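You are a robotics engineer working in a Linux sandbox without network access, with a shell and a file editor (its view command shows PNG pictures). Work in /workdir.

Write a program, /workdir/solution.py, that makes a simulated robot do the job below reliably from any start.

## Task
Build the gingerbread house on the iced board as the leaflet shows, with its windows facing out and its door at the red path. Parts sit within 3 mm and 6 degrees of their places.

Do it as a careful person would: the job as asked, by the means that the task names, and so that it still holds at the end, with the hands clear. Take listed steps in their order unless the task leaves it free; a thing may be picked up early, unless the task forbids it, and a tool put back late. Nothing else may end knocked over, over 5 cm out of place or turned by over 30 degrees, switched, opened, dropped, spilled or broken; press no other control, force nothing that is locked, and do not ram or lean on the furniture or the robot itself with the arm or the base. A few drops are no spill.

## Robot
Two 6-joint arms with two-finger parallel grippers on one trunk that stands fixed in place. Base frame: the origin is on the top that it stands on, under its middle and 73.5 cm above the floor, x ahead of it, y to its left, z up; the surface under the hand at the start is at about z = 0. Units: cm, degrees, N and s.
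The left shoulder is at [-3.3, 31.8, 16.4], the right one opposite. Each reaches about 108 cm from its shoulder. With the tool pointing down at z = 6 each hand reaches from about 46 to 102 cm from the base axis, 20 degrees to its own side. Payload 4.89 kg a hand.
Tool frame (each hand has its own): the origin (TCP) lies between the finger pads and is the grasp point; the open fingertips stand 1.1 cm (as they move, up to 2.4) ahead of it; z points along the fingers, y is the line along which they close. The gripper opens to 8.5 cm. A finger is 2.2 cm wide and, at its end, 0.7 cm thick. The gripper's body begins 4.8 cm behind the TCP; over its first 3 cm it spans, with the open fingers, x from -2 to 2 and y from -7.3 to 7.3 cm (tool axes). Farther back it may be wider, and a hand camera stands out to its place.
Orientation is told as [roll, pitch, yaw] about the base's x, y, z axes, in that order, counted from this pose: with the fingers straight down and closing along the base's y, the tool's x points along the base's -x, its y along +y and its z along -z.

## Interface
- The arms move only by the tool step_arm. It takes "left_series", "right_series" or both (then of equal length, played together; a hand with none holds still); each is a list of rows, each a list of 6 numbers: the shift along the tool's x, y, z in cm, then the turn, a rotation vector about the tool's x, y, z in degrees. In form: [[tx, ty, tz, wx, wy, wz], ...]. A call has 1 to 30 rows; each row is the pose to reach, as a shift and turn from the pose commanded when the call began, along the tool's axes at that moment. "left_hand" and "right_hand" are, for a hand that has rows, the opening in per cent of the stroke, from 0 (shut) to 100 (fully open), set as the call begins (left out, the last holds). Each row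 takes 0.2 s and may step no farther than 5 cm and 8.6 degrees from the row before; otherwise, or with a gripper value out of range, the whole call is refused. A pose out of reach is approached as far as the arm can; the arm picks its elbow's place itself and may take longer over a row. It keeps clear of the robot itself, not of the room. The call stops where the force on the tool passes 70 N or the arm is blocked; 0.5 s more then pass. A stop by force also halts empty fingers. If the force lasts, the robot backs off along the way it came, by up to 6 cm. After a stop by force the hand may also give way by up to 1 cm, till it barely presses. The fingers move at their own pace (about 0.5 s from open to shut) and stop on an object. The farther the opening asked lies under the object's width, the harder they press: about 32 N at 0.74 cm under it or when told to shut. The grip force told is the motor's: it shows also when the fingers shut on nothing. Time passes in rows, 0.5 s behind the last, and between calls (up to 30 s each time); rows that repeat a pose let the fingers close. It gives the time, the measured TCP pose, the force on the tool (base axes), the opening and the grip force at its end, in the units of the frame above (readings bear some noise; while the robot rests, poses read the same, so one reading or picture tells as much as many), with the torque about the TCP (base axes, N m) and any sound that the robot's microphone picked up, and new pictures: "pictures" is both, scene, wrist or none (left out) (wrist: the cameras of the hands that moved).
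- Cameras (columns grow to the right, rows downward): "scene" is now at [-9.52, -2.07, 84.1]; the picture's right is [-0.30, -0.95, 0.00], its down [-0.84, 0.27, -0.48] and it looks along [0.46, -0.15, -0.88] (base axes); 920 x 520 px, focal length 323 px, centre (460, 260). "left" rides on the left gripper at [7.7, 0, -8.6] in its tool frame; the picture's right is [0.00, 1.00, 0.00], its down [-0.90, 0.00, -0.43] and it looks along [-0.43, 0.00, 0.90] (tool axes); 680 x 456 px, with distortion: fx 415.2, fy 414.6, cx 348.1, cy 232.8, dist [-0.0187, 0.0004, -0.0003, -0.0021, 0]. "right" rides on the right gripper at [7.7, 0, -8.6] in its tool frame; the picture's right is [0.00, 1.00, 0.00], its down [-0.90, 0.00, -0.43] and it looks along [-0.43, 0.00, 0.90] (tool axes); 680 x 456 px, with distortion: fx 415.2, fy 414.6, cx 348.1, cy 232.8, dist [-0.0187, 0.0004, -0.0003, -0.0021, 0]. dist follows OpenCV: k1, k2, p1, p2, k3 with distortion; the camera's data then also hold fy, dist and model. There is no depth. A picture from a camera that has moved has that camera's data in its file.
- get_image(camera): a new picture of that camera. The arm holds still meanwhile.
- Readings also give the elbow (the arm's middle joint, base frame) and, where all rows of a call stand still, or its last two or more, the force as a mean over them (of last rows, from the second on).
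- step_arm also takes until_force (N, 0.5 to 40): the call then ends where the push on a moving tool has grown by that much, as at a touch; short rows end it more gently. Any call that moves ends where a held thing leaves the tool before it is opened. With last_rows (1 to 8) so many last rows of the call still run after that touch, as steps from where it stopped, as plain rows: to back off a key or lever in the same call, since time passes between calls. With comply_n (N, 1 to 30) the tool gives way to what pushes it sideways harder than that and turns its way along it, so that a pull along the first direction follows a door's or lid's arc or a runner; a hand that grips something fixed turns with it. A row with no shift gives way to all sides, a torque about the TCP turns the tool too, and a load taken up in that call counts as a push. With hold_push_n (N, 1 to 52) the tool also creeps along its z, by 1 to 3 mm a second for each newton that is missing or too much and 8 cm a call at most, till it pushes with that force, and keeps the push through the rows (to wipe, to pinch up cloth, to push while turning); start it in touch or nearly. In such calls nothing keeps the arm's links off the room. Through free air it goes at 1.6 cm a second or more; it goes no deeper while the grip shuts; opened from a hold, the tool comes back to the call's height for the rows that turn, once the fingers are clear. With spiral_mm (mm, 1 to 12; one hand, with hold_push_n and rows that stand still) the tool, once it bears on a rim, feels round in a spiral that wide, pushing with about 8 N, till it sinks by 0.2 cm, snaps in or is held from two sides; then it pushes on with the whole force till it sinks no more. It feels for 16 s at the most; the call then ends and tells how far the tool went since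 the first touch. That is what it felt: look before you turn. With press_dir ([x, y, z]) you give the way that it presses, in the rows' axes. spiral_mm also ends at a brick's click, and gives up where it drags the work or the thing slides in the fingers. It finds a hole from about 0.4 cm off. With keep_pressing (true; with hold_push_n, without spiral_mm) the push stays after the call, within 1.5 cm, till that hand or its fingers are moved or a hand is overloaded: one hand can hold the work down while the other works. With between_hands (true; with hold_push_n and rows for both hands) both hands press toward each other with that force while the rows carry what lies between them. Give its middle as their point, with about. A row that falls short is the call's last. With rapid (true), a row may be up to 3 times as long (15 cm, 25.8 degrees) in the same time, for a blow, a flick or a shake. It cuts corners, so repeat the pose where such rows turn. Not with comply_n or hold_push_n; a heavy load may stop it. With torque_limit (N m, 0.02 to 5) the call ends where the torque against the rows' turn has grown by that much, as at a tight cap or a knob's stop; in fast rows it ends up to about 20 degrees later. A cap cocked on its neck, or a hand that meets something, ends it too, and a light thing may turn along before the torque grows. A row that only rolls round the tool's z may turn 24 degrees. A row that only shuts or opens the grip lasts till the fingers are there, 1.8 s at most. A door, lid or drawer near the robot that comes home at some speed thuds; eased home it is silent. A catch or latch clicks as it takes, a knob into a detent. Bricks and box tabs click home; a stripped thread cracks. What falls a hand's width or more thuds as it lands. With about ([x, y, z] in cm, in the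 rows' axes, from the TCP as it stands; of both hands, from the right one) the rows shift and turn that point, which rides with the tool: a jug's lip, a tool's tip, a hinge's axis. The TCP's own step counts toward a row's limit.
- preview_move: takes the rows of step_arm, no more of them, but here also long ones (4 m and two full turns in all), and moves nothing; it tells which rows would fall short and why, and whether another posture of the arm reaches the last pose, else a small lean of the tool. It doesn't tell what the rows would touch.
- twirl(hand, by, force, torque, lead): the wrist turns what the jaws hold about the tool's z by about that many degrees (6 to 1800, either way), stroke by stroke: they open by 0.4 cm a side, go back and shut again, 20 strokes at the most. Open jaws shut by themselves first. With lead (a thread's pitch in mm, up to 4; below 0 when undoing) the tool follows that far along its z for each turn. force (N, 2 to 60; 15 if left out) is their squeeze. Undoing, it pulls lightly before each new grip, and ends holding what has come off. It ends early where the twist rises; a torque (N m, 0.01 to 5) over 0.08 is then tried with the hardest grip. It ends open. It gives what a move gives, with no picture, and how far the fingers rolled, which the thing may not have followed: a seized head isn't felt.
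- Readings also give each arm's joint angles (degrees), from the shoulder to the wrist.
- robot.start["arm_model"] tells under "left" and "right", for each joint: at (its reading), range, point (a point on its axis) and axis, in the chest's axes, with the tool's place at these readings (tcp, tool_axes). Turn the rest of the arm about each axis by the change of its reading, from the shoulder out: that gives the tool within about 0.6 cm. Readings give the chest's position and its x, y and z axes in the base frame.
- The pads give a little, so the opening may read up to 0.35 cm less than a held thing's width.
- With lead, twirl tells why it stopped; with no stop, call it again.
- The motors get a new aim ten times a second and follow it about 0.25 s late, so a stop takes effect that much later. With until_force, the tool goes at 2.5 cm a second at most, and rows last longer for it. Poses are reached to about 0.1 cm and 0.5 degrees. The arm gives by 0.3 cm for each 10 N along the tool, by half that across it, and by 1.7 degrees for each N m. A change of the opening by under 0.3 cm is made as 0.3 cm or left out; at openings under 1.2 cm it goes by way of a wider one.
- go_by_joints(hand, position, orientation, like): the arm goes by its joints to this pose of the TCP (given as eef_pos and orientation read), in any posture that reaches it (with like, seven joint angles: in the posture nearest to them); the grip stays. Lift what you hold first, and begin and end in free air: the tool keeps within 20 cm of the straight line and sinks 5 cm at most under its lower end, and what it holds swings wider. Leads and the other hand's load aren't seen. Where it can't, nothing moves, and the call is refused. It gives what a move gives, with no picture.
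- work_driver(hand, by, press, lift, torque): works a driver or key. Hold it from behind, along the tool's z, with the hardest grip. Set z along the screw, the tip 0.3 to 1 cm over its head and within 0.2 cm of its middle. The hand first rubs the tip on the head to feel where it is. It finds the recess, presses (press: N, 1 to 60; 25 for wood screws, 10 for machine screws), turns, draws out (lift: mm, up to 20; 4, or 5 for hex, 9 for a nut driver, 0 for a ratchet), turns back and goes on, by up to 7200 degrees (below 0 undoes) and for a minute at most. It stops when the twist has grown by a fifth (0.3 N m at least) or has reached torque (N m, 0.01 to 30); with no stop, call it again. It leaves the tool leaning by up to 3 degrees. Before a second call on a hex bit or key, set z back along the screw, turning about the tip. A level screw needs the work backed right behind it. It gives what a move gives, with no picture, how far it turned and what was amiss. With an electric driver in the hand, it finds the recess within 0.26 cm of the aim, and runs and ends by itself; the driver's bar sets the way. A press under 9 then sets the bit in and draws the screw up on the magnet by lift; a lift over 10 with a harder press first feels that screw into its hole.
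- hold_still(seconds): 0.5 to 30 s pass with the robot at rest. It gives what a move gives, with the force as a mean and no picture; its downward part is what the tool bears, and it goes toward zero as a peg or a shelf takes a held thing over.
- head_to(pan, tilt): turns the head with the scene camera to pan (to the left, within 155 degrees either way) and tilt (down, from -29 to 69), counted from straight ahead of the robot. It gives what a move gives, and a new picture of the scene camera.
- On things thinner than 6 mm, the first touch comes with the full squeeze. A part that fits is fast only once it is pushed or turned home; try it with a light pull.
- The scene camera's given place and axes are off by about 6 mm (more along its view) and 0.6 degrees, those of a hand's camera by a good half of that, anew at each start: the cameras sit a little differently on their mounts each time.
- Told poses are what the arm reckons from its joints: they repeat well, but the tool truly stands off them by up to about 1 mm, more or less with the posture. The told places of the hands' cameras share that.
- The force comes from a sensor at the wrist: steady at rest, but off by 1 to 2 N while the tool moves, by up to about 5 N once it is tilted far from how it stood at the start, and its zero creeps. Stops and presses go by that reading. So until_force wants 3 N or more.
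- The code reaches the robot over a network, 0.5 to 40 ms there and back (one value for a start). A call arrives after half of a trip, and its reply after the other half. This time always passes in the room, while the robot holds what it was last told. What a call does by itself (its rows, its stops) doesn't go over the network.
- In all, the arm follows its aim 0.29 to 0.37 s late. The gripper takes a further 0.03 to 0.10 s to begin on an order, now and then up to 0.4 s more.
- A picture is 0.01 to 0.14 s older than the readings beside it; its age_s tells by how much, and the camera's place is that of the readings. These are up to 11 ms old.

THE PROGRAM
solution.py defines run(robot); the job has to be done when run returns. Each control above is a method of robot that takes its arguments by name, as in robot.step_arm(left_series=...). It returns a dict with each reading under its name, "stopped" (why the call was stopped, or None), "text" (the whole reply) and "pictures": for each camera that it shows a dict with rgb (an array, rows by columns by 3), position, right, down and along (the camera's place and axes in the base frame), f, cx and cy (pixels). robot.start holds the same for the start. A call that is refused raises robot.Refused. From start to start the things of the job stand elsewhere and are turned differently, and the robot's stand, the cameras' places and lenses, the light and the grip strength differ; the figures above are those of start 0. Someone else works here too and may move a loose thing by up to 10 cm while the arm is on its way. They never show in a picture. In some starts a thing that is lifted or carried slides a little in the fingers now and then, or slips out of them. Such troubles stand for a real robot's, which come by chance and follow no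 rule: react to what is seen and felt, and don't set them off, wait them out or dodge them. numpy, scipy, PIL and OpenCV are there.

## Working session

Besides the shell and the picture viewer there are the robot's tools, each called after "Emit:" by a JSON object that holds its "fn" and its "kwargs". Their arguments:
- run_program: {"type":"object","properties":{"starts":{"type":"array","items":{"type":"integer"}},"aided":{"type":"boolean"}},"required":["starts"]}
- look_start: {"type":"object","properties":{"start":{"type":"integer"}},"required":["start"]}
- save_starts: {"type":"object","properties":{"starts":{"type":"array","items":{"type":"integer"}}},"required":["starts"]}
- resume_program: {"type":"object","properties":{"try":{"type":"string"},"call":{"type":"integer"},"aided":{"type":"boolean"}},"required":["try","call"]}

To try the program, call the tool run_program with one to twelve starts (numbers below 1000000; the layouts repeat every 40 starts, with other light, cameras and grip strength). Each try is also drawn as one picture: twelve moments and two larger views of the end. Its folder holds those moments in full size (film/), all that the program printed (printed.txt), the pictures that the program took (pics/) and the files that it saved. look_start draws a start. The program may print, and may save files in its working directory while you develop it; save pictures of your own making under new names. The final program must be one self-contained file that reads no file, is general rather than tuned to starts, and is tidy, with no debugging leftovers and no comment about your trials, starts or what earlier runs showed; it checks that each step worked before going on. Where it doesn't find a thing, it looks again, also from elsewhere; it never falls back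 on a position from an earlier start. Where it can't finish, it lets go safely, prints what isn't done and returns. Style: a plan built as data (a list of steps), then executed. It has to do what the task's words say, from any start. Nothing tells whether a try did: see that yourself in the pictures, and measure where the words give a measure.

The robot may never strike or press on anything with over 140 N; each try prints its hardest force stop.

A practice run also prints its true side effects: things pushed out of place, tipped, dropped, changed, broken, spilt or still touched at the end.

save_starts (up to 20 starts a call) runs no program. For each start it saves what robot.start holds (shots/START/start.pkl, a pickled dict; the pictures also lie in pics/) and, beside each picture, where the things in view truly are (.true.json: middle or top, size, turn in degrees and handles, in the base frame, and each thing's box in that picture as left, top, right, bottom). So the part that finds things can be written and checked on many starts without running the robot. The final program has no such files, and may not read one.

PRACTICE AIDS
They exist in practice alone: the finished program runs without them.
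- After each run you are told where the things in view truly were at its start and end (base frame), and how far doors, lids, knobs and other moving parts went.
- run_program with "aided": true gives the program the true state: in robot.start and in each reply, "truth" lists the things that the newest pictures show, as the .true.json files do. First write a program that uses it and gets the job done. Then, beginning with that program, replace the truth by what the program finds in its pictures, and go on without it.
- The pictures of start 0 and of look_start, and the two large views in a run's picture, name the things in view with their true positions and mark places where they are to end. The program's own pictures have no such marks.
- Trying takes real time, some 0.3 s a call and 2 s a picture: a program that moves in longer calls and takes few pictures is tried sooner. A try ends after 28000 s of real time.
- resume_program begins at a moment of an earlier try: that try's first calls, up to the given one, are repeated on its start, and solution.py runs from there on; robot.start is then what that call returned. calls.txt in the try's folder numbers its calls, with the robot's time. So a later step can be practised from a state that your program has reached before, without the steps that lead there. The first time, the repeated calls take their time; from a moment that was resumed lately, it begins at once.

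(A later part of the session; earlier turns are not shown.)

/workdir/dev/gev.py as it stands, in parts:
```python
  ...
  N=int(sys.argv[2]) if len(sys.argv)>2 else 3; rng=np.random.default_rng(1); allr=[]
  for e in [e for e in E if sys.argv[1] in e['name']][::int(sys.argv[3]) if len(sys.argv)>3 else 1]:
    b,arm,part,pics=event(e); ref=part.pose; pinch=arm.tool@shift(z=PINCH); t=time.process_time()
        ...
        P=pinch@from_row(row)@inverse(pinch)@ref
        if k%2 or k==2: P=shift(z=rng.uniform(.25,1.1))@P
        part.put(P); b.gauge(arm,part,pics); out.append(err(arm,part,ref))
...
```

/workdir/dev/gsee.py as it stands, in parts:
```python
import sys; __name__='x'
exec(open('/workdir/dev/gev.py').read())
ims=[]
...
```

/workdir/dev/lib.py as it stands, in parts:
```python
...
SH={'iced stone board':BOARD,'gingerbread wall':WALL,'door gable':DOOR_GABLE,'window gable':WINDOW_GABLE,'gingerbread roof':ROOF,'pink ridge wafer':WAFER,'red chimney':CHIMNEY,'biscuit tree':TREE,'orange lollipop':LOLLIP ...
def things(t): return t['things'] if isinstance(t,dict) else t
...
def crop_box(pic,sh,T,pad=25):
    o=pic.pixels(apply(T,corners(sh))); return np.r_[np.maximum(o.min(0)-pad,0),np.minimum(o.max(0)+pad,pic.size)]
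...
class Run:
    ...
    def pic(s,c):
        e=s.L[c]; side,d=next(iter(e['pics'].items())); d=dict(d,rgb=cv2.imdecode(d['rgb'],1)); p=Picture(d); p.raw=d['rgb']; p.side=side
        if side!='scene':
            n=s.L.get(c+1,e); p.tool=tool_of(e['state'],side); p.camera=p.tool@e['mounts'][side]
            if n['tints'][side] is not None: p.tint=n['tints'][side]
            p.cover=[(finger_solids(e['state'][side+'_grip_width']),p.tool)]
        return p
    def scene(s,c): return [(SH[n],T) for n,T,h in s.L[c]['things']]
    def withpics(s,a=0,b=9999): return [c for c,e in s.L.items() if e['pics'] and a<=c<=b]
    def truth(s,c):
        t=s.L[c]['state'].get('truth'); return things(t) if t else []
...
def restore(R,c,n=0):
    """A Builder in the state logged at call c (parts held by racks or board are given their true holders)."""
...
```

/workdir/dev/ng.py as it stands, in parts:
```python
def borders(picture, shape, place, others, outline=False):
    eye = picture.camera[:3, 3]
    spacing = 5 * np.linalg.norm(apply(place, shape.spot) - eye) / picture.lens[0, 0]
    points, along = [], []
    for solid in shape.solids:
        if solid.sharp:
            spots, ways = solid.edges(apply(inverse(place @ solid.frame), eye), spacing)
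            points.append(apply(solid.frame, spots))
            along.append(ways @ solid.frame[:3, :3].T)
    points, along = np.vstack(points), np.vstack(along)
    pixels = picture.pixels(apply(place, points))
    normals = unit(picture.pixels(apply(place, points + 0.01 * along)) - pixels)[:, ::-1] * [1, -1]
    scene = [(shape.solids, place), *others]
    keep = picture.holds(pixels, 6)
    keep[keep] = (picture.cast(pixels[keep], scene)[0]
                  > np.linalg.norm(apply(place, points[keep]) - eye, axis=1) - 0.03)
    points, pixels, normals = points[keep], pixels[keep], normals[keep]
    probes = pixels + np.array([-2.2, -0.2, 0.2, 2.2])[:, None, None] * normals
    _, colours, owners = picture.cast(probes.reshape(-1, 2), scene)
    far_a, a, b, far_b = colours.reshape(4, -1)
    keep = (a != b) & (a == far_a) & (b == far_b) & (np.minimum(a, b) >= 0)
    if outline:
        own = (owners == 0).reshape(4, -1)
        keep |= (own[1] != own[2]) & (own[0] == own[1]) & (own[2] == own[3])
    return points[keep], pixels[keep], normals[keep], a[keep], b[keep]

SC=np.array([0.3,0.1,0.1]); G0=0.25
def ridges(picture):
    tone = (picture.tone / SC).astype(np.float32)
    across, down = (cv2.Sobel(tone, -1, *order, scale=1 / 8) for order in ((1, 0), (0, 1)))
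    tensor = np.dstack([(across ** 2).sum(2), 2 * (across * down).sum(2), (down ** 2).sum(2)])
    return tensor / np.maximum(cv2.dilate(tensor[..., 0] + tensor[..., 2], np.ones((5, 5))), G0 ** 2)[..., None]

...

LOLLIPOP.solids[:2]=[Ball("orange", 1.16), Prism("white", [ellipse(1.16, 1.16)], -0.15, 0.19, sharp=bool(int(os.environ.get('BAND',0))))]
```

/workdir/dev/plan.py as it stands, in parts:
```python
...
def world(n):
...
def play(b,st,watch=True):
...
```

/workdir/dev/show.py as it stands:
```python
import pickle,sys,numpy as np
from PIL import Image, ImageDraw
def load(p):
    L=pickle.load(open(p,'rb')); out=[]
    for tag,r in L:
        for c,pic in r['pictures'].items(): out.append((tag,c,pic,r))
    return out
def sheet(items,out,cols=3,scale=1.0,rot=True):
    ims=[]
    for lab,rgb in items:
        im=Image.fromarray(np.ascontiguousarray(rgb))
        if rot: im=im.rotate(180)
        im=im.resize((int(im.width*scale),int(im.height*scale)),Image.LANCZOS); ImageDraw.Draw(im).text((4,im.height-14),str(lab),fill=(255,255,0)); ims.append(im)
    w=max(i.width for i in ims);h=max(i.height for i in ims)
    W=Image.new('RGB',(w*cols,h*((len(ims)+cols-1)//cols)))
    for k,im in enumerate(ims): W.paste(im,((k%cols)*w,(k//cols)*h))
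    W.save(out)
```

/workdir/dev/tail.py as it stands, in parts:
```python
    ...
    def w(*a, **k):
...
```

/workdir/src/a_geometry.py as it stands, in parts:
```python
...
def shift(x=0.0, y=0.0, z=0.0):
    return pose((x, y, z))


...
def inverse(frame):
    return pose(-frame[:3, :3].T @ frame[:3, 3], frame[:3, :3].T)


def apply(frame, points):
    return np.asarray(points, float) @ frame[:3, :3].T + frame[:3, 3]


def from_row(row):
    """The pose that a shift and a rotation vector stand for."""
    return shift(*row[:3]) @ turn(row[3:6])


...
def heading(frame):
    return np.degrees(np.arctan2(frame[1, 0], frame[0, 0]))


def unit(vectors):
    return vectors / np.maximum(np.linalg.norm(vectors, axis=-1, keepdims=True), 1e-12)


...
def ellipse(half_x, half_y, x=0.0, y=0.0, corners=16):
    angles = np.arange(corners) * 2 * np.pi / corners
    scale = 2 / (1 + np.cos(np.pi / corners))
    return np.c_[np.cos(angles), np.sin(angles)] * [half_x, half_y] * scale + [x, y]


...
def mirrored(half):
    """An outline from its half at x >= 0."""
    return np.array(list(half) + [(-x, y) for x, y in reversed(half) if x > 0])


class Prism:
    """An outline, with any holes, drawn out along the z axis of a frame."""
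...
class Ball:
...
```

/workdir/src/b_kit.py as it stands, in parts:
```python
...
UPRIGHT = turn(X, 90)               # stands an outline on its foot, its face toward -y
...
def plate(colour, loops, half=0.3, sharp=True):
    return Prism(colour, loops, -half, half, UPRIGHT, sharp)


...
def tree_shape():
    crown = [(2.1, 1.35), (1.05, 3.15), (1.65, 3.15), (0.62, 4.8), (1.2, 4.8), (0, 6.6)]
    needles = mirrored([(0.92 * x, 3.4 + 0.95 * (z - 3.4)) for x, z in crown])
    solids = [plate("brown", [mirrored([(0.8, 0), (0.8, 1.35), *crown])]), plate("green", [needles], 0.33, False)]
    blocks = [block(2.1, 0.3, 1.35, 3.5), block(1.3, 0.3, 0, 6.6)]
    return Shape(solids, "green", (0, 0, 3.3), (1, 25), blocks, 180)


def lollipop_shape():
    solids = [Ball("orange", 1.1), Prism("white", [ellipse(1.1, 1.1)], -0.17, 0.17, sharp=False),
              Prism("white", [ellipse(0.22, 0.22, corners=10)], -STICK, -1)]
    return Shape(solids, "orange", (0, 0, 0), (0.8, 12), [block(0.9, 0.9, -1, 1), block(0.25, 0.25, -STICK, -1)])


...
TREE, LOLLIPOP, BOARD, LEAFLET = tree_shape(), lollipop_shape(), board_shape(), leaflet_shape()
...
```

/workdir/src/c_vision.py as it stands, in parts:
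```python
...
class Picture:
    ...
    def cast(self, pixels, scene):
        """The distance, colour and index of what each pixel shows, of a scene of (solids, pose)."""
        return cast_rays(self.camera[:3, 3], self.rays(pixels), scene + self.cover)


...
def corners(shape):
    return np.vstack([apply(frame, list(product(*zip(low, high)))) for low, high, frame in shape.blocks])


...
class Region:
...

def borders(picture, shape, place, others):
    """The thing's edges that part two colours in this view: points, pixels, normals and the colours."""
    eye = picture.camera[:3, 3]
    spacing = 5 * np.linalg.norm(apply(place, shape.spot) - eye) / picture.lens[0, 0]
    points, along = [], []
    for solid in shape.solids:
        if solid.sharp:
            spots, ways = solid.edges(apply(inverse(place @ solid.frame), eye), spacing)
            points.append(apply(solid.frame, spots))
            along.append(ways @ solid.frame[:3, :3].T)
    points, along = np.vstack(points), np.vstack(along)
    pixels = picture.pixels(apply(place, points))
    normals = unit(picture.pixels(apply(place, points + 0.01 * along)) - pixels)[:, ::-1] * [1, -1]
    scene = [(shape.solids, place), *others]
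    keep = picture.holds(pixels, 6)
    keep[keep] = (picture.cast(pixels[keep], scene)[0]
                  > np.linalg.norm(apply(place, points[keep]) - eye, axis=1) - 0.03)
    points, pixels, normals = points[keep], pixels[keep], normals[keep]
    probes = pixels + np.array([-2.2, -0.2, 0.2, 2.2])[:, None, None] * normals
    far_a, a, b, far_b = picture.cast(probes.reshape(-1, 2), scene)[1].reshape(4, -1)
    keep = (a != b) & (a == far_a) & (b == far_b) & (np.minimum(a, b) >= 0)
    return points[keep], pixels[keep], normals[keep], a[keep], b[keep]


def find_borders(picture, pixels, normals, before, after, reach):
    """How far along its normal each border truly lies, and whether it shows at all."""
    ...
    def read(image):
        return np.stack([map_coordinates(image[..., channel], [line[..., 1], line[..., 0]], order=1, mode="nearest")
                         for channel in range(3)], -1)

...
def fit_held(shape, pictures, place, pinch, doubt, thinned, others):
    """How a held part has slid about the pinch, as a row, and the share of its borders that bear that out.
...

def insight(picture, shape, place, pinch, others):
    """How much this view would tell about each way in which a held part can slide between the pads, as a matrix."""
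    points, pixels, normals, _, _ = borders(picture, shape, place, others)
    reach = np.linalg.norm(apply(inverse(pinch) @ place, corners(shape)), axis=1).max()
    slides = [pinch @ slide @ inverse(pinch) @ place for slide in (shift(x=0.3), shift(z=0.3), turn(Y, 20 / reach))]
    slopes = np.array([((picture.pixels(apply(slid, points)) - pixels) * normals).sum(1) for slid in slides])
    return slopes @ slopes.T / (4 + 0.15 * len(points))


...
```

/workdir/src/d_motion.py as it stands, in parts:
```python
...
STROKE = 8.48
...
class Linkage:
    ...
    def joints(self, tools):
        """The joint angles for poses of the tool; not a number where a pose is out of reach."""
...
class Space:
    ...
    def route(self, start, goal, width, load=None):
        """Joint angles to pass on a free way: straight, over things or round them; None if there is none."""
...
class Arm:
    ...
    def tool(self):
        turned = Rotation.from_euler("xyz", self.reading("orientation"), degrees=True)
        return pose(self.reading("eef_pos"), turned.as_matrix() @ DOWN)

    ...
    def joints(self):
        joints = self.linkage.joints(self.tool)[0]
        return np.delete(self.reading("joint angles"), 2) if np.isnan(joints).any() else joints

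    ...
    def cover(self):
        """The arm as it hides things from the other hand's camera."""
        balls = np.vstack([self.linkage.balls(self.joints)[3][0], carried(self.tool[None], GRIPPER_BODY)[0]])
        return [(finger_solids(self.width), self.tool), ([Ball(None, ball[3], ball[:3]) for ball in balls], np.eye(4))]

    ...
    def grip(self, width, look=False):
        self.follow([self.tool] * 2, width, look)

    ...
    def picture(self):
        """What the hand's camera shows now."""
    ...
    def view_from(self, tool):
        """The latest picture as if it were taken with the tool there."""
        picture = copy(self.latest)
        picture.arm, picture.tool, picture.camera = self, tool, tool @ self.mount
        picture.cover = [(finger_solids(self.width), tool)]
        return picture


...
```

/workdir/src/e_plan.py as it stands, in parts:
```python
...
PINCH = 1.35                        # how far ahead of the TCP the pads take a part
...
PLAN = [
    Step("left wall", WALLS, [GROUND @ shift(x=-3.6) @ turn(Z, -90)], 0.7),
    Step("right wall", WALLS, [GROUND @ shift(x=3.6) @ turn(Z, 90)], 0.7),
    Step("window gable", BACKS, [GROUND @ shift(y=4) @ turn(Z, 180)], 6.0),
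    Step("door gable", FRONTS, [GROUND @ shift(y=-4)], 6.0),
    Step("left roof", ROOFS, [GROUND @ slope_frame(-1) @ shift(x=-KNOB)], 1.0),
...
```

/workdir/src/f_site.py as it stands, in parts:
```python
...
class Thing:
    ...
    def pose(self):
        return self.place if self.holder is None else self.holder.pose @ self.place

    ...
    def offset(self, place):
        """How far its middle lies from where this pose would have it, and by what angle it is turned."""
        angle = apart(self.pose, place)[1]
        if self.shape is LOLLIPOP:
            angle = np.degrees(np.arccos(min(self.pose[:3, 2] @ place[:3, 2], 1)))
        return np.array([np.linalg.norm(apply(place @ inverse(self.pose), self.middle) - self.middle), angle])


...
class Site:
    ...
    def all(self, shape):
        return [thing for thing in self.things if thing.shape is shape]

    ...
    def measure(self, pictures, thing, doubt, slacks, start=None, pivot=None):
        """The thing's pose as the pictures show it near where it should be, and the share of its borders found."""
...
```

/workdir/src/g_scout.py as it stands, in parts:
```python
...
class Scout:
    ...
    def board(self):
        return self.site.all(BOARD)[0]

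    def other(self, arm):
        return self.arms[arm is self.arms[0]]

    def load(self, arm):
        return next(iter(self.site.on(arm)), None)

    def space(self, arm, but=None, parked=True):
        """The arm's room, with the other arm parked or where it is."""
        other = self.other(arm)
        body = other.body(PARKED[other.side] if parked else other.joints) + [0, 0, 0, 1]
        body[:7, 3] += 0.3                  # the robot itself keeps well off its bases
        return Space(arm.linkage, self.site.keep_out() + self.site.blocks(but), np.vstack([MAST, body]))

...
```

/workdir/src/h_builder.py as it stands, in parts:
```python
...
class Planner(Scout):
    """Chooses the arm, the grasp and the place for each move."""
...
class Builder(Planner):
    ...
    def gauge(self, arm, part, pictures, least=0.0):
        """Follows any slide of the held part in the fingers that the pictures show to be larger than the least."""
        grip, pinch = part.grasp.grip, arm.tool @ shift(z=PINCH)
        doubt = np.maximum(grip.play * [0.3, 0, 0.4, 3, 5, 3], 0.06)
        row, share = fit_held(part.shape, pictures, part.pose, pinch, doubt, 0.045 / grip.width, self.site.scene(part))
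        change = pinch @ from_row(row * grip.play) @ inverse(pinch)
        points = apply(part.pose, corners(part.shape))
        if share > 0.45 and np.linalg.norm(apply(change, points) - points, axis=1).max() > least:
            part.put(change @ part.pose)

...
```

```bash
cd /workdir && python - <<'EOF'
s=open('dev/gev.py').read()
s=s.replace("P=shift(z=rng.uniform(.25,1.1))@P","P=pose(rng.uniform(.25,1.1)*unit(Z-arm.tool[:3,1]*arm.tool[2,1]))@P")
s=s.replace("if sys.argv[1] in e['name']]","if sys.argv[1] in e['name'] and not ('tree' in e['name'] and '13' in e['run'][4:] and e['c']>400)]")
open('dev/gev.py','w').write(s)
s=open('dev/ng.py').read()
s=s.replace("tone = (picture.tone / SC).astype(np.float32)","tone = cv2.GaussianBlur(picture.rgb, (0, 0), 0.7)").replace("G0=0.25","G0=float(os.environ.get('G0',4))").replace("'BAND',0","'BAND',1")
open('dev/ng.py','w').write(s)
EOF
(NG=ng.py python dev/gev.py lolli 3 > /tmp/o1 2>&1; python dev/gev.py roof 4 2 | tail -1 >> /tmp/o1 ) & NG=ng.py python dev/gev.py tree 3  | sed -e 's/true-dr//; s/true-g//'; wait;  sed -e 's/true-dr//; s/true-g//' /tmp/o1
```

```text
21s1:214   0.07  0.03  -1.3  [-0.02 -0.02  0.08] -0  [-0.02 -0.03  0.05] -1  | 0.08  0.01  -1.2 | 0.08  0.02  -1.4 | 0.08  0.01  -1.2 0s 9/52 9 4/49 9 -2/38 9 -4/51 9
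21s1:247   0.12  0.05   2.7  [ 0.03 -0.04  0.08] 1  [ 0.03 -0.07  0.03] -2  | 0.15  0.03   3.2 | 0.15  0.02   3.2 | 0.15  0.05   2.9 0s 8/37 8 4/37 8 0/31 8 -1/27 8
22s0:260   0.01 -0.01  -1.0  [ 0.02 -0.07 -0.01] -0  [ 0.02 -0.11 -0.01] -1  | 0.00 -0.02  -0.7 | 0.02 -0.02  -0.7 | 0.00 -0.01  -0.8 0s 7/51 7 -1/54 7 -4/46 7 -4/53 7
22s0:285   0.03  0.02  -1.1  [ 0.01  0.01 -0.01] 1  [ 0.01  0.04 -0.03] 0  | 0.04  0.02  -1.2 | 0.04  0.03  -1.3 | 0.04  0.03  -1.2 0s 11/49 11 1/51 11 -4/45 10 -2/51 11
22s13:203  0.06  0.04   1.1  [-0.05 -0.05 -0.03] 0  [-0.04  0.08 -0.07] -1  | 0.10  0.02  -1.2 | 0.09  0.02  -1.0 | 0.09  0.03  -1.2 1s 7/48 8 -1/47 8 -7/42 8 -4/47 7
22s13:266  0.03 -0.16  -1.7  [-0.02 -0.   -0.14] 1  [-0.02 -0.07  0.03] -1  | 0.00 -0.18  -0.7 | 0.02 -0.19  -1.3 | 0.04 -0.19  -1.6 1s 3/52 3 -1/57 3 -5/53 3 -3/50 3
22s13:292  0.09 -0.01  -0.7  [-0.04  0.03  0.07] 0  [-0.04 -0.02  0.08] -0  | 0.09 -0.02  -0.8 | 0.09  0.00  -1.0 | 0.10 -0.03  -0.8 0s 11/55 11 -0/57 11 -1/50 11 -7/54 11
22s13:355  0.14  0.04   2.9  [0.03 0.05 0.04] 4  [0.03 0.02 0.01] 1 SLID | 0.14 -0.03   4.2 | 0.15 -0.06   4.7 | 0.14 -0.04   4.3 0s 3/53 4 -3/54 3 -5/51 4 -6/52 4
22s13:374  0.04  0.08   1.7  [0.04 0.02 0.02] -0  [ 0.04 -0.04 -0.06] -2  | 0.03  0.08   1.6 | 0.03  0.08   1.7 | 0.04  0.08   1.6 0s 10/55 10 -4/51 11 -7/56 11 -4/51 10
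22s3:201   0.02 -0.04   2.1  [ 0.07  0.03 -0.08] -0  [ 0.07 -0.07 -0.04] -2  | 0.03 -0.04   2.2 | 0.02 -0.03   1.7 | 0.01 -0.02   1.8 1s 13/58 13 5/55 13 2/48 13 -5/59 13
22s3:232   0.02 -1.40  -0.5  [ 0.06  0.02 -1.45] -0  [ 0.05  0.06 -0.05] -0 SLID | 0.01 -0.01   0.2 | 0.01  0.00   0.1 | 0.01 -0.00   0.2 0s -3/45 11 -2/47 11 3/41 11 -4/43 11
22s6:202   0.08 -0.15   2.1  [ 0.02 -0.05 -0.17] 3  [ 0.02 -0.01 -0.02] 1 SLID | 0.01  0.02  -0.0 | 0.00  0.01  -0.0 | 0.00  0.01  -0.0 0s 9/54 10 1/56 10 -3/45 10 -5/47 10
22s6:228   0.20 -0.04   2.9  [ 0.01 -0.09  0.06] -0  [ 0.01 -0.06  0.11] -3  | 0.09 -0.00  -0.8 | 0.09 -0.00  -1.0 | 0.09 -0.00  -0.8 0s 7/51 8 -4/54 8 -5/45 8 -6/54 8
22s6:281   0.34  0.09  -2.9  [ 0.02 -0.08  0.11] 1  [ 0.02 -0.26  0.02] -2  | 0.45  0.13  -5.1 | 0.23  0.76   1.7 | 0.28  0.87  -5.3 1s -1/37 2 0/34 3 3/49 0 -0/33 2
22s8:237   0.07  0.11   1.4  [-0.05 -0.01 -0.05] -0  [-0.04  0.01 -0.16] -2  | 0.06  0.08  -2.2 | 0.05  0.11  -2.3 | 0.07  0.11  -2.5 0s 7/34 7 4/37 7 4/31 7 -2/31 7
22s8:257   0.16  0.17   1.5  [-0.08 -0.    0.02] -0  [-0.07  0.07 -0.15] -1  | 0.58 -0.13   8.6 | 0.96  0.25   8.5 | 0.98  0.25   8.7 0s 3/20 4 2/21 4 -1/24 4 -0/20 4
22s8:295   0.05  0.05   1.4  [-0.03  0.04  0.06] 1  [-0.03  0.01  0.01] -1  | 0.43  0.12  -5.1 | 0.03  0.04   1.3 | 0.37  0.28   3.9 1s 4/27 4 1/32 3 -1/26 4 0/31 4
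perturbed: foot ok 0.8 z ok 0.84 pitch ok 0.75
21s1:266   0.08  0.09   1.4  [ 0.02 -0.03  0.11] 3  [ 0.01 -0.02  0.02] 2 SLID | 0.01  0.00  -0.2 | 0.01 -0.00  -0.3 | 0.00  0.00  -0.2 1s 22/142 22 3/148 22 -10/145 22 2/133 22
22s0:319   0.26  0.04   2.9  [ 0.02 -0.07  0.01] 2  [-0.02  0.05 -0.03] -1  | 0.44  0.03   5.1 | 0.34  0.03   3.8 | 0.35  0.03   3.9 1s 22/165 23 23/163 23 -1/168 23 -2/166 23
22s3:266   0.02  0.00   0.7  [-0.03 -0.   -0.  ] 1  [-0.02 -0.05 -0.01] 0  | 0.01  0.00   0.8 | 0.02 -0.00   0.7 | 0.00 -0.01   1.1 1s 18/138 18 4/137 18 -6/138 19 -2/136 19
22s3:344   0.06  0.02   2.9  [0.06 0.01 0.09] 2  [ 0.08 -0.06  0.07] -1  | 0.13  0.02   3.6 | 0.12  0.01   3.7 | 0.08  0.02   3.3 1s 28/155 28 5/145 28 1/160 28 -6/150 28
22s6:311   0.03  0.07   0.1  [0.05 0.02 0.12] 1  [0.05 0.04 0.05] 1  | 0.05  0.07   0.5 | 0.04  0.07   0.3 | 0.06  0.07   0.8 1s 16/113 16 6/106 16 2/108 16 4/113 17
22s6:393   0.20  0.06  -2.1  [ 0.   -0.05  0.08] -0  [-0.   -0.16  0.02] -2  | 0.19  0.06  -1.9 | 0.20  0.05  -2.1 | 0.20  0.05  -2.2 1s 22/130 23 11/132 22 8/127 22 1/131 22
22s8:330   0.47 -0.07  -7.8  [0.12 0.28 0.02] 7  [0.08 0.18 0.11] -0 SLID | 0.01  0.00  -0.1 | 0.01 -0.00   0.3 | 0.02 -0.00   0.2 1s 15/137 26 14/139 26 2/137 26 -4/144 26
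perturbed: foot ok 0.71 z ok 1.0 pitch ok 0.71
perturbed: foot ok 1.0 z ok 0.96 pitch ok 0.93
```

```bash
cd /workdir && cat > dev/pset.py <<'EOF'
# collects the picture pairs taken after a release into dev/pset.pkl
exec(open('/workdir/dev/lib.py').read())
out=[]
for r in sorted(os.listdir('runs')):
    if not os.path.exists(f'runs/{r}/log.pkl') or int(r[:3])<21 or 22<int(r[:3])<34 or r=='022_start13': continue
    R=Run(r)
    for c in R.withpics():
        e=R.L[c]
        if e['stack'][-2:]!=['set_in','let_go'] or c+2 not in R.L or not R.L[c+1]['pics'] or R.L[c+1]['stack'][-1]!='set_in': continue
        k=max(k for k in range(c) if k in R.L and any(t[2] in('left','right') for t in R.L[k]['things'])); i=[j for j,t in enumerate(R.L[k]['things']) if t[2] in('left','right')][0]
        name,T,h=e['things'][i]; cs=corners(SH[name]); mid=apply(T,(cs.min(0)+cs.max(0))/2)
        near=[t for k in (c+1,c+2) for t in R.truth(k) if t['name']==name]; t=min(near,key=lambda t:np.linalg.norm(t['centre']-mid)) if near else None
        out.append(dict(run=r,c=c,L={k:R.L[k] for k in (c,c+1,c+2,c+3) if k in R.L},name=name,i=i,side=e['side'],true=t,off=None if t is None else t['centre']-mid))
pickle.dump(out,open('dev/pset.pkl','wb'))
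print(len(out))
EOF
python dev/pset.py; cat > dev/pev.py <<'EOF'
exec(open('/workdir/dev/lib.py').read())
if os.environ.get("NG"): exec(open("/workdir/dev/"+os.environ["NG"]).read())
E=pickle.load(open('/workdir/dev/pset.pkl','rb'))
def event(e):
    R=Run.__new__(Run); R.L=e['L']; c=e['c']; b=restore(R,c+1); arm=b.arms[e['side']=='right']; part=b.site.things[e['i']]
    p,q=R.pic(c+1),R.pic(c); p.cover=p.cover+arm.cover(); holder=part.holder
    seen,share=b.site.measure([p],holder,(0.15,0.15,0.12,0.15,0.15,0.3),(0.3,))
    if share>.42: p.camera=holder.pose@inverse(seen)@p.camera
    return b,arm,part,[p,q]
if __name__=='__main__':
  ims=[]
  for e in [e for e in E if sys.argv[1] in e['name']]:
    b,arm,part,pics=event(e); foot=pose(apply(part.pose,corners(part.shape)[:,2].min()*Z))
    place,share=b.site.measure(pics,part,(0.12,0.12,0.3,4,4,2),(0.4,1.0),pivot=foot)
    print(e['run'][1:],e['c'],'share %.2f'%share,part.offset(place).round(2),'true',e['true'] and (e['off'].round(2),e['true']['tilt']),[len(borders(p,part.shape,part.pose,b.site.scene(part))[0]) for p in pics])
    for p in pics:
        box=crop_box(p,part.shape,part.pose,10); s=min(330/(box[2:]-box[:2]).max(),8)
        im=cv2.resize(np.clip(p.rgb*1.2,0,255).astype('u1'),None,fx=s,fy=s,interpolation=cv2.INTER_CUBIC)
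        P,px,n,a,bb=borders(p,part.shape,part.pose,b.site.scene(part)); off,ok=find_borders(p,px,n,a,bb,2)
        for q,o,g in zip(px,off,ok): cv2.circle(im,tuple(np.rint((q+.5)*s-.5).astype(int)),2,(0,255,255) if g and abs(o)<1.2 else (255,0,255),-1)
        ims.append((f"{e['run'][9:]} {e['c']}",im[int(box[1]*s):int(box[3]*s),int(box[0]*s):int(box[2]*s)]))
  if len(sys.argv)>2: sheet(ims[slice(*map(int,sys.argv[2].split(':')))],'/tmp/a.png',6,1,False)
EOF
python dev/pev.py lolli; python dev/pev.py tree 0:18
```

```text
63
21_start1 273 share 0.55 [0.14 1.83] true (array([ 0.01, -0.05,  0.09]), 0) [12, 28]
22_start0 332 share 0.53 [0.15 1.18] true (array([-0.13, -0.03,  0.09]), 4) [12, 23]
22_start3 358 share 0.57 [0.09 1.19] true (array([ 0.02, -0.11,  0.1 ]), 0) [13, 18]
22_start6 449 share 0.55 [0.24 1.91] true (array([0.05, 0.22, 0.12]), 9) [15, 28]
22_start8 361 share 0.50 [0.17 2.22] true (array([ 0.01, -0.02,  0.07]), 0) [9, 33]
21_start1 231 share 0.90 [0.07 1.06] true (array([0.  , 0.  , 0.07]), 0) [24, 25]
21_start1 252 share 0.81 [0.08 0.67] true (array([0.1 , 0.02, 0.06]), 0) [14, 27]
22_start0 271 share 0.96 [0.09 1.43] true (array([-0.04,  0.  ,  0.04]), 0) [22, 18]
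22_start0 290 share 0.92 [0.06 0.88] true (array([-0.09, -0.03,  0.05]), 0) [13, 23]
22_start3 219 share 0.94 [0.06 0.94] true (array([-0.  , -0.06,  0.08]), 0) [33, 19]
22_start3 237 share 0.84 [0.08 0.73] true (array([-0.05,  0.04, -0.01]), 0) [18, 16]
22_start6 214 share 0.91 [0.04 0.71] true (array([ 0.05, -0.02,  0.02]), 0) [22, 24]
22_start6 258 share 0.39 [0.19 2.54] true (array([0.26, 1.  , 0.24]), 25) [13, 15]
22_start6 287 share 0.50 [0.13 1.65] true (array([-0.01, -0.01,  0.01]), 0) [3, 6]
22_start8 242 share 0.89 [0.09 0.99] true (array([-0.03, -0.08,  0.04]), 0) [22, 21]
22_start8 275 share 0.17 [0.01 0.54] true (array([0.06, 0.95, 0.26]), 28) [4, 13]
22_start8 300 share 0.67 [0.1  1.64] true (array([-0.01,  0.01,  0.03]), 0) [3, 6]
```

View /tmp/a.png

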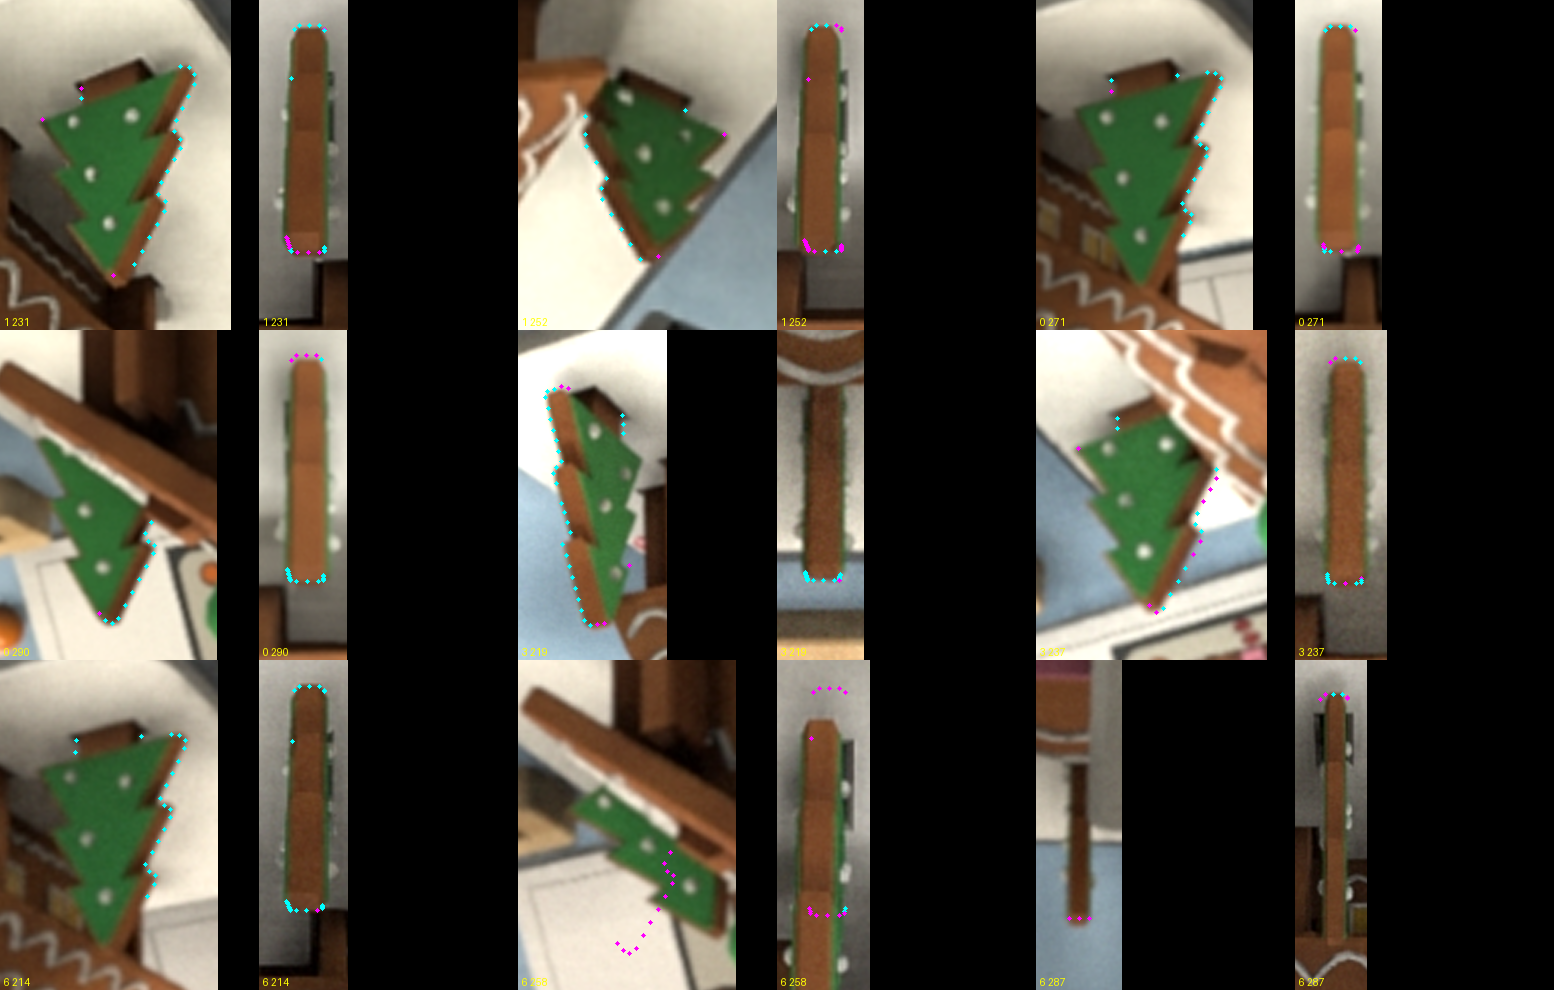

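```bash
cd /workdir && cp -r src /tmp/src_bak && python - <<'EOF'
import re
def sub(f,a,b):
    s=open(f).read(); assert s.count(a)==1,(f,a,s.count(a)); open(f,'w').write(s.replace(a,b))
K,V,H,P='src/b_kit.py','src/c_vision.py','src/h_builder.py','src/e_plan.py'
sub(K,'''    needles = mirrored([(0.92 * x, 3.4 + 0.95 * (z - 3.4)) for x, z in crown])
    solids = [plate("brown", [mirrored([(0.8, 0), (0.8, 1.35), *crown])]), plate("green", [needles], 0.33, False)]
''','''    solids = [plate("brown", [mirrored([(0.8, 0), (0.8, 1.35), *crown])], 0.31)]
    solids += [Prism("green", [mirrored(crown)], face - 0.001, face + 0.001, UPRIGHT, sharp=False) for face in (-0.31, 0.31)]
''')
sub(K,'''    solids = [Ball("orange", 1.1), Prism("white", [ellipse(1.1, 1.1)], -0.17, 0.17, sharp=False),''','''    solids = [Ball("orange", 1.15), Prism("white", [ellipse(1.15, 1.15)], -0.15, 0.19),''')
sub(V,'''def borders(picture, shape, place, others):
    """The thing's edges that part two colours in this view: points, pixels, normals and the colours."""''','''def borders(picture, shape, place, others, outline=False):
    """The thing's edges that part two colours in this view, or also all its outline: points, pixels, normals, colours."""''')
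sub(V,'''    far_a, a, b, far_b = picture.cast(probes.reshape(-1, 2), scene)[1].reshape(4, -1)
    keep = (a != b) & (a == far_a) & (b == far_b) & (np.minimum(a, b) >= 0)
    return points[keep], pixels[keep], normals[keep], a[keep], b[keep]
''','''    _, colours, owners = np.reshape(picture.cast(probes.reshape(-1, 2), scene), (3, 4, -1))

    def parted(far_a, a, b, far_b):
        return (a != b) & (a == far_a) & (b == far_b)

    keep = (parted(*colours) | outline & parted(*owners == 0)) & (colours.min(0) >= 0)
    return points[keep], pixels[keep], normals[keep], *colours[1:3, keep].astype(int)
''')
sub(V,'''def insight(picture''','''def crests(picture):
    """For each pixel, how much it lies on the crest of an edge, by the edge's normal: the terms xx, 2 xy and yy."""
    smooth = cv2.GaussianBlur(picture.rgb, (0, 0), 0.7)
    across, down = (cv2.Sobel(smooth, -1, *order, scale=1 / 8) for order in ((1, 0), (0, 1)))
    terms = np.dstack([(across ** 2).sum(2), 2 * (across * down).sum(2), (down ** 2).sum(2)])
    return terms / np.maximum(cv2.dilate(terms[..., 0] + terms[..., 2], np.ones((5, 5))), 16)[..., None]


def trace(shape, pictures, place, pivot, reach, others):
    """Follows a small part whose colours cannot be relied on, by trying its edges at every shift and turn in reach.

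    Gives the best as a row about the pivot, and from 0 to 1 how well the pictures bear it out.
    """
    rest, images, steps = inverse(pivot) @ place, [crests(each) for each in pictures], np.repeat([0.1, 1.7], 3)

    def rate(middle, counts, scale, blur):
        rows = middle + scale * steps * list(product(*(range(-count, count + 1) for count in counts)))
        axes = Rotation.from_rotvec(rows[:, 3:], degrees=True).as_matrix().transpose(0, 2, 1)
        marks, count = np.zeros(len(rows)), 0
        for picture, image in zip(pictures, images):
            points, _, normals, _, _ = borders(picture, shape, pivot @ from_row(middle) @ rest, others, True)
            if len(points):
                pixels = picture.pixels(apply(pivot, apply(rest, points) @ axes + rows[:, None, :3]))
                terms = cv2.remap(cv2.GaussianBlur(image, (0, 0), blur), np.float32(pixels), None, cv2.INTER_LINEAR)
                marks += ((terms * normals[:, [0, 0, 1]] * normals[:, [0, 1, 1]]).sum(2) - 0.25).sum(1)
                count += len(points)
        return rows, marks - np.minimum(((rows / steps) ** 2).sum(1), 4), 0.25 + marks / max(count, 25)

    def refine(row):
        for count, scale, blur in ((3, 0.4, 1.0), (2, 0.15, 0.6)):
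            rows, marks, shares = rate(row, count * (np.array(reach) > 0), scale, blur)
            row = rows[marks.argmax()]
        return marks.max(), row, min(1.0, 1.5 * shares[marks.argmax()])

    rows, marks, _ = rate(np.zeros(6), (reach / steps).astype(int), 1, 1.5)
    found = [refine(np.zeros(6))]
    for _ in range(5):
        found.append(refine(rows[marks.argmax()]))
        marks[(np.abs(rows - rows[marks.argmax()]) < 2.5 * steps).all(1)] = -np.inf
    return max(found, key=lambda each: each[0])[1:]


def insight(picture''')
sub(V,'''    points, pixels, normals, _, _ = borders(picture, shape, place, others)
    reach =''','''    points, pixels, normals, _, _ = borders(picture, shape, place, others, shape is LOLLIPOP)
    reach =''')
sub(H,'''        doubt = np.maximum(grip.play * [0.3, 0, 0.4, 3, 5, 3], 0.06)
        row, share = fit_held(part.shape, pictures, part.pose, pinch, doubt, 0.045 / grip.width, self.site.scene(part))
''','''        sight = part.shape, pictures, part.pose, pinch
        if part.shape is LOLLIPOP or os.environ.get("TR"):
            row, share = trace(*sight, (1.2, 0, 1.5, 0, 14, 0), self.site.scene(part))
        else:
            doubt = np.maximum(grip.play * [0.3, 0, 0.4, 3, 5, 3], 0.06)
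            row, share = fit_held(*sight, doubt, 0.045 / grip.width, self.site.scene(part))
''')
EOF
(python dev/gev.py lolli 3 > /tmp/o1 2>&1; python dev/gev.py tree 3 >> /tmp/o1; python dev/pev.py tree >> /tmp/o1 ) & TR=1 python dev/gev.py tree 3  | sed -e 's/true-dr.*true-g//'; wait;  sed -e 's/true-dr.*true-g//' /tmp/o1
```

```text
21s1:214   0.08  0.01  -1.2  [-0.02 -0.01  0.07] -1  | 0.62 -1.39 -19.1 | 0.08  0.03  -1.4 | 0.08  0.04  -1.5 0s
21s1:247   0.01  0.00  -0.5  [ 0.03 -0.01  0.08] 0  | 0.13  0.05   2.8 | 0.01 -0.33 -14.2 | 0.14  0.06   2.8 0s
22s0:260   0.00 -0.00  -0.0  [ 0.02 -0.07 -0.01] -0  | 0.45 -1.31 -16.2 | 0.06 -0.00  -1.5 | 0.05 -0.01  -1.4 1s
22s0:285   0.00  0.04   0.0  [ 0.01  0.01 -0.05] 1  | 0.06  0.04  -1.5 | 0.07 -0.06 -16.1 | 0.02  0.05  -1.3 1s
22s13:203  0.08  0.02  -0.9  [-0.05 -0.01 -0.05] 1  | 0.08  0.05   0.9 | 0.08  0.05   0.9 | 0.10  0.04   0.8 1s
22s13:266  0.09 -0.22 -14.1  [-0.02 -0.72  0.18] -13  | 0.08 -0.22 -13.8 | 0.11 -0.24 -14.2 | 0.28 -0.51 -16.7 0s
22s13:292  0.08  0.00  -0.9  [-0.04  0.    0.07] -1  | 0.09 -0.01  -1.0 | 0.08  0.01  -1.1 | 0.09  0.00  -1.1 1s
22s13:355  0.42  0.08   5.3  [ 0.03  0.17 -0.03] -1 SLID | 0.02  0.02   0.1 | 0.10 -0.02  -2.8 | 0.11 -0.02  -3.0 0s
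22s13:374  0.01  0.06   0.3  [ 0.04  0.01 -0.04] -0  | 0.02  0.06   0.5 | 0.04  0.05   1.2 | 0.01  0.06   0.3 1s
22s3:201   0.01 -0.03  -0.2  [ 0.07  0.06 -0.05] -0  | 0.09 -0.01   2.5 | 0.08 -0.01   2.4 | 0.09 -0.01   2.5 0s
22s3:232   0.02 -1.40  -0.3  [ 0.05  0.06 -0.06] -0 SLID | 0.00 -0.00  -0.1 | 0.00  0.00   0.0 | 0.00  0.00  -0.1 0s
22s6:202   0.06 -0.09   0.9  [ 0.02 -0.06 -0.08] 2 SLID | 0.01 -0.04   3.3 | 0.01 -0.04   3.2 | 0.00 -0.04   3.2 0s
22s6:228   0.13  0.01   0.3  [0.01 0.02 0.05] -0  | 0.24 -0.11   4.2 | 0.08  0.01  -1.0 | 0.24 -0.10   4.2 0s
22s6:281   0.00  0.00  -0.0  [ 0.02 -0.08  0.11] 1  | 0.53  0.04  -8.0 | 0.00  0.80  -0.0 | 0.53  1.02  -8.0 1s
22s8:237   0.03  0.08   1.1  [-0.04  0.03 -0.13] -2  | 0.65 -1.30 -20.2 | 0.05  0.15   0.8 | 0.05  0.16  -2.8 0s
22s8:257   0.01 -0.39 -11.1  [-0.05  0.62  0.48] -11  | 0.04 -0.58  -7.4 | 0.02 -0.62  -9.0 | 0.07 -0.54  -7.1 0s
22s8:295   0.01  0.03   0.9  [-0.03  0.    0.03] -0  | 0.51 -0.00  -7.5 | 0.48  0.28  -3.6 | 0.62  0.51  -2.1 0s
perturbed: foot ok 0.78 z ok 0.71 pitch ok 0.51
21s1:266   0.03  0.10   0.9  [ 0.02 -0.05  0.01] 2 SLID | 0.00  0.00   0.2 | 0.00 -0.00   0.2 | 0.01  0.00   0.4 1s
22s0:319   0.41  0.04   4.3  [-0.04  0.13 -0.02] -2  | 0.45  0.03   5.5 | 0.38  0.03   4.1 | 0.34  0.04   3.7 1s
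22s3:266   0.02  0.00   0.7  [-0.02 -0.05 -0.01] 0  | 0.01  0.00   1.1 | 0.01 -0.01   1.1 | 0.02 -0.00   0.9 1s
22s3:344   0.12  0.02   3.5  [ 0.07 -0.03  0.07] -2  | 0.13  0.02   3.6 | 0.15  0.01   3.9 | 0.14  0.02   3.6 1s
22s6:311   0.02  0.07   0.0  [0.05 0.04 0.05] 1  | 0.04  0.08   0.3 | 0.02  0.07  -0.0 | 0.04  0.08   0.2 1s
22s6:393   0.19  0.06  -2.0  [ 0.   -0.15  0.02] -2  | 0.21  0.05  -1.6 | 0.20  0.05  -1.8 | 0.20  0.05  -2.0 1s
22s8:330   0.47 -0.07  -7.8  [0.08 0.18 0.11] -0 SLID | 0.01  0.00  -0.1 | 0.03  0.00   0.3 | 0.04  0.00   0.2 1s
perturbed: foot ok 0.67 z ok 1.0 pitch ok 0.71
21s1:214   0.09 -0.03  -1.1  [-0.02  0.01  0.12] -1  | 0.07  0.06  -1.6 | 0.08 -0.01  -1.0 | 0.02  0.06   0.8 0s
21s1:247   0.04 -0.00   0.9  [ 0.03 -0.05  0.09] 0  | 0.56  0.61   6.6 | 0.19  1.29   0.9 | 0.55  0.62   6.4 0s
22s0:260   0.01 -0.02  -0.0  [ 0.02 -0.06  0.  ] -0  | 0.08 -0.00  -2.1 | 0.01 -0.01  -0.1 | 0.01 -0.03   1.0 0s
22s0:285   0.03  0.05   0.4  [ 0.01  0.01 -0.06] 0  | 0.07  0.08  -2.3 | 0.03  0.05   0.4 | 0.07  0.08  -2.3 0s
22s13:203  0.08  0.08   0.7  [-0.04  0.07 -0.11] -0  | 0.02  0.08   1.3 | 0.08  0.08   0.6 | 0.10  0.09   0.4 0s
22s13:266  0.05 -0.23  -1.3  [-0.02 -0.03  0.09] -1  | 0.05 -0.23  -1.3 | 0.06 -0.23  -1.3 | 0.09 -0.18  -2.8 0s
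22s13:292  0.03 -0.01   0.5  [-0.04 -0.03  0.08] 1  | 0.00 -0.01   1.4 | 0.03 -0.01   0.6 | 0.07 -0.02  -0.6 0s
22s13:355  0.16  0.07   3.6  [ 0.03  0.   -0.03] 0 SLID | 0.02  0.01  -0.6 | 0.10  0.00   2.8 | 0.01  0.01  -0.4 0s
22s13:374  0.03  0.06   0.9  [ 0.04  0.   -0.04] -1  | 0.09  0.09   2.3 | 0.06  0.07   1.5 | 0.08  0.09   2.0 0s
22s3:201   0.15 -0.04   3.4  [ 0.07 -0.01 -0.04] -4  | 0.16 -0.04   3.4 | 0.15 -0.03   3.3 | 0.07 -0.07   1.7 0s
22s3:232   0.04 -1.40  -0.1  [ 0.05  0.06 -0.05] -0 SLID | 0.05 -0.01  -1.4 | 0.05 -0.01  -1.6 | 0.03 -0.01  -0.8 0s
22s6:202   0.08 -0.10   1.6  [ 0.02 -0.04 -0.07] 1 SLID | 0.02 -0.00   0.5 | 0.01  0.01   0.2 | 0.00  0.03  -0.5 0s
22s6:228   0.09 -0.00  -0.8  [0.01 0.04 0.07] -1  | 0.05 -0.01  -1.8 | 0.26  0.06   2.6 | 0.06  0.01  -1.6 0s
22s6:281   0.01  0.05  -2.3  [0.03 0.06 0.06] -1  | 0.69  0.11  -8.6 | 0.11  0.41   0.6 | 0.21  0.64   2.1 0s
22s8:237   0.07  0.04  -1.6  [-0.05 -0.03 -0.09] -1  | 0.14  0.05  -3.5 | 0.04  0.09  -1.5 | 0.05  0.10  -1.8 0s
22s8:257   0.02  0.01  -1.5  [-0.07  0.06  0.01] -2  | 0.36  0.07   7.4 | 0.03  0.01  -1.6 | 0.75  0.69  10.2 0s
22s8:295   0.11 -0.01  -3.3  [-0.03  0.12  0.07] -2  | 0.43 -0.14  -8.2 | 0.89  0.69  -9.7 | 0.28  0.51   1.0 0s
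perturbed: foot ok 0.75 z ok 0.78 pitch ok 0.75
21_start1 231 share 0.91 [0.06 1.23] true (array([0.  , 0.  , 0.07]), 0) [64, 53]
21_start1 252 share 0.74 [0.19 1.31] true (array([0.1 , 0.02, 0.06]), 0) [28, 63]
22_start0 271 share 0.77 [0.08 1.36] true (array([-0.04,  0.  ,  0.04]), 0) [65, 55]
22_start0 290 share 0.83 [0.05 1.96] true (array([-0.09, -0.03,  0.05]), 0) [44, 59]
22_start3 219 share 0.88 [0.08 2.44] true (array([-0.  , -0.06,  0.08]), 0) [87, 43]
22_start3 237 share 0.80 [0.05 2.43] true (array([-0.05,  0.04, -0.01]), 0) [46, 55]
22_start6 214 share 0.89 [0.02 2.16] true (array([ 0.05, -0.02,  0.02]), 0) [63, 55]
22_start6 258 share 0.34 [0.24 2.73] true (array([0.26, 1.  , 0.24]), 25) [44, 54]
22_start6 287 share 0.44 [0.09 1.16] true (array([-0.01, -0.01,  0.01]), 0) [21, 18]
22_start8 242 share 0.74 [0.07 0.85] true (array([-0.03, -0.08,  0.04]), 0) [34, 58]
22_start8 275 share 0.57 [0.17 2.39] true (array([0.06, 0.95, 0.26]), 28) [7, 52]
22_start8 300 share 0.72 [0.14 1.71] true (array([-0.01,  0.01,  0.03]), 0) [20, 28]
```

```bash
cd /workdir && cat > dev/lk.py <<'EOF'
# best watcher views per layout for chosen steps: number of border points and doubt
import sys; A=sys.argv[1:]; sys.argv=sys.argv[:1]; __name__='x'
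exec(open('/workdir/dev/plan.py').read())
_lo=Planner.lookouts; RES=[]
def lo(self,arm,part,*a):
    V=_lo(self,arm,part,*a); w=self.other(arm); pinch=arm.tool@shift(z=PINCH); o=self.site.scene(part)+arm.cover(); r='-'
    sp=self.watch_room(arm,part,a[0]) if hasattr(self,'watch_room') else self.space(w,None,False)
    for i,v in enumerate(V[:9:2]):
        if sp.route(w.joints,w.linkage.joints(v)[0],STROKE):
            g=insight(w.view_from(v),part.shape,part.pose,pinch,o); r=f"{'*'*i}{len(borders(w.view_from(v),part.shape,part.pose,o,part.shape is LOLLIPOP)[0])}/{np.linalg.eigvalsh(np.eye(3)+g)[0]**-.5:.2f}"; break
    RES.append(f'{arm.side[0]}{r}'); return V
Planner.lookouts=lo
for n in map(int,A[1:]):
    b=world(n); RES.clear(); t0=time.process_time()
    for st in PLAN:
        if [p for p in b.site.all(st.kind.shape) if p.step is None]: play(b,st,any(k in st.name for k in A[0].split(',')))
    print(n,f'h{heading(b.board.pose):.0f}',' '.join(RES),f'{time.process_time()-t0:.0f}s',flush=True)
EOF
python dev/lk.py tree,lolli 0 2 4 6 8 10 12 14 > /tmp/o1 & python dev/lk.py tree,lolli 1 3 5 7 9 11 13 15; wait; cat /tmp/o1
```

```text
1 h-90 l35/0.59 l35/0.59 10s
3 h-91 l34/0.56 l30/0.54 r18/0.49 13s
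5 h-96 l33/0.55 l33/0.54 r20/0.41 12s
7 h-88 r21/0.76 r3/1.00 7s
9 h-89 r21/0.76 r2/1.00 r27/0.81 7s
11 h-176 l34/0.55 r34/0.54 r39/0.48 11s
13 h-94 l34/0.55 l33/0.55 r19/0.42 11s
15 h-89 r30/0.54 r31/0.57 9s
0 h-90 r29/0.55 r32/0.61 r19/0.49 12s
2 h91 l32/0.62 r29/0.54 r17/0.60 10s
4 h-91 r32/0.64 r37/0.59 r17/0.49 12s
6 h-91 r31/0.56 r30/0.53 9s
8 h-92 r13/0.69 r22/0.77 7s
10 h-89 l35/0.56 l31/0.57 10s
12 h-86 l34/0.55 r28/0.56 r27/0.36 11s
14 h-92 r32/0.54 r30/0.54 r38/0.54 8s
```

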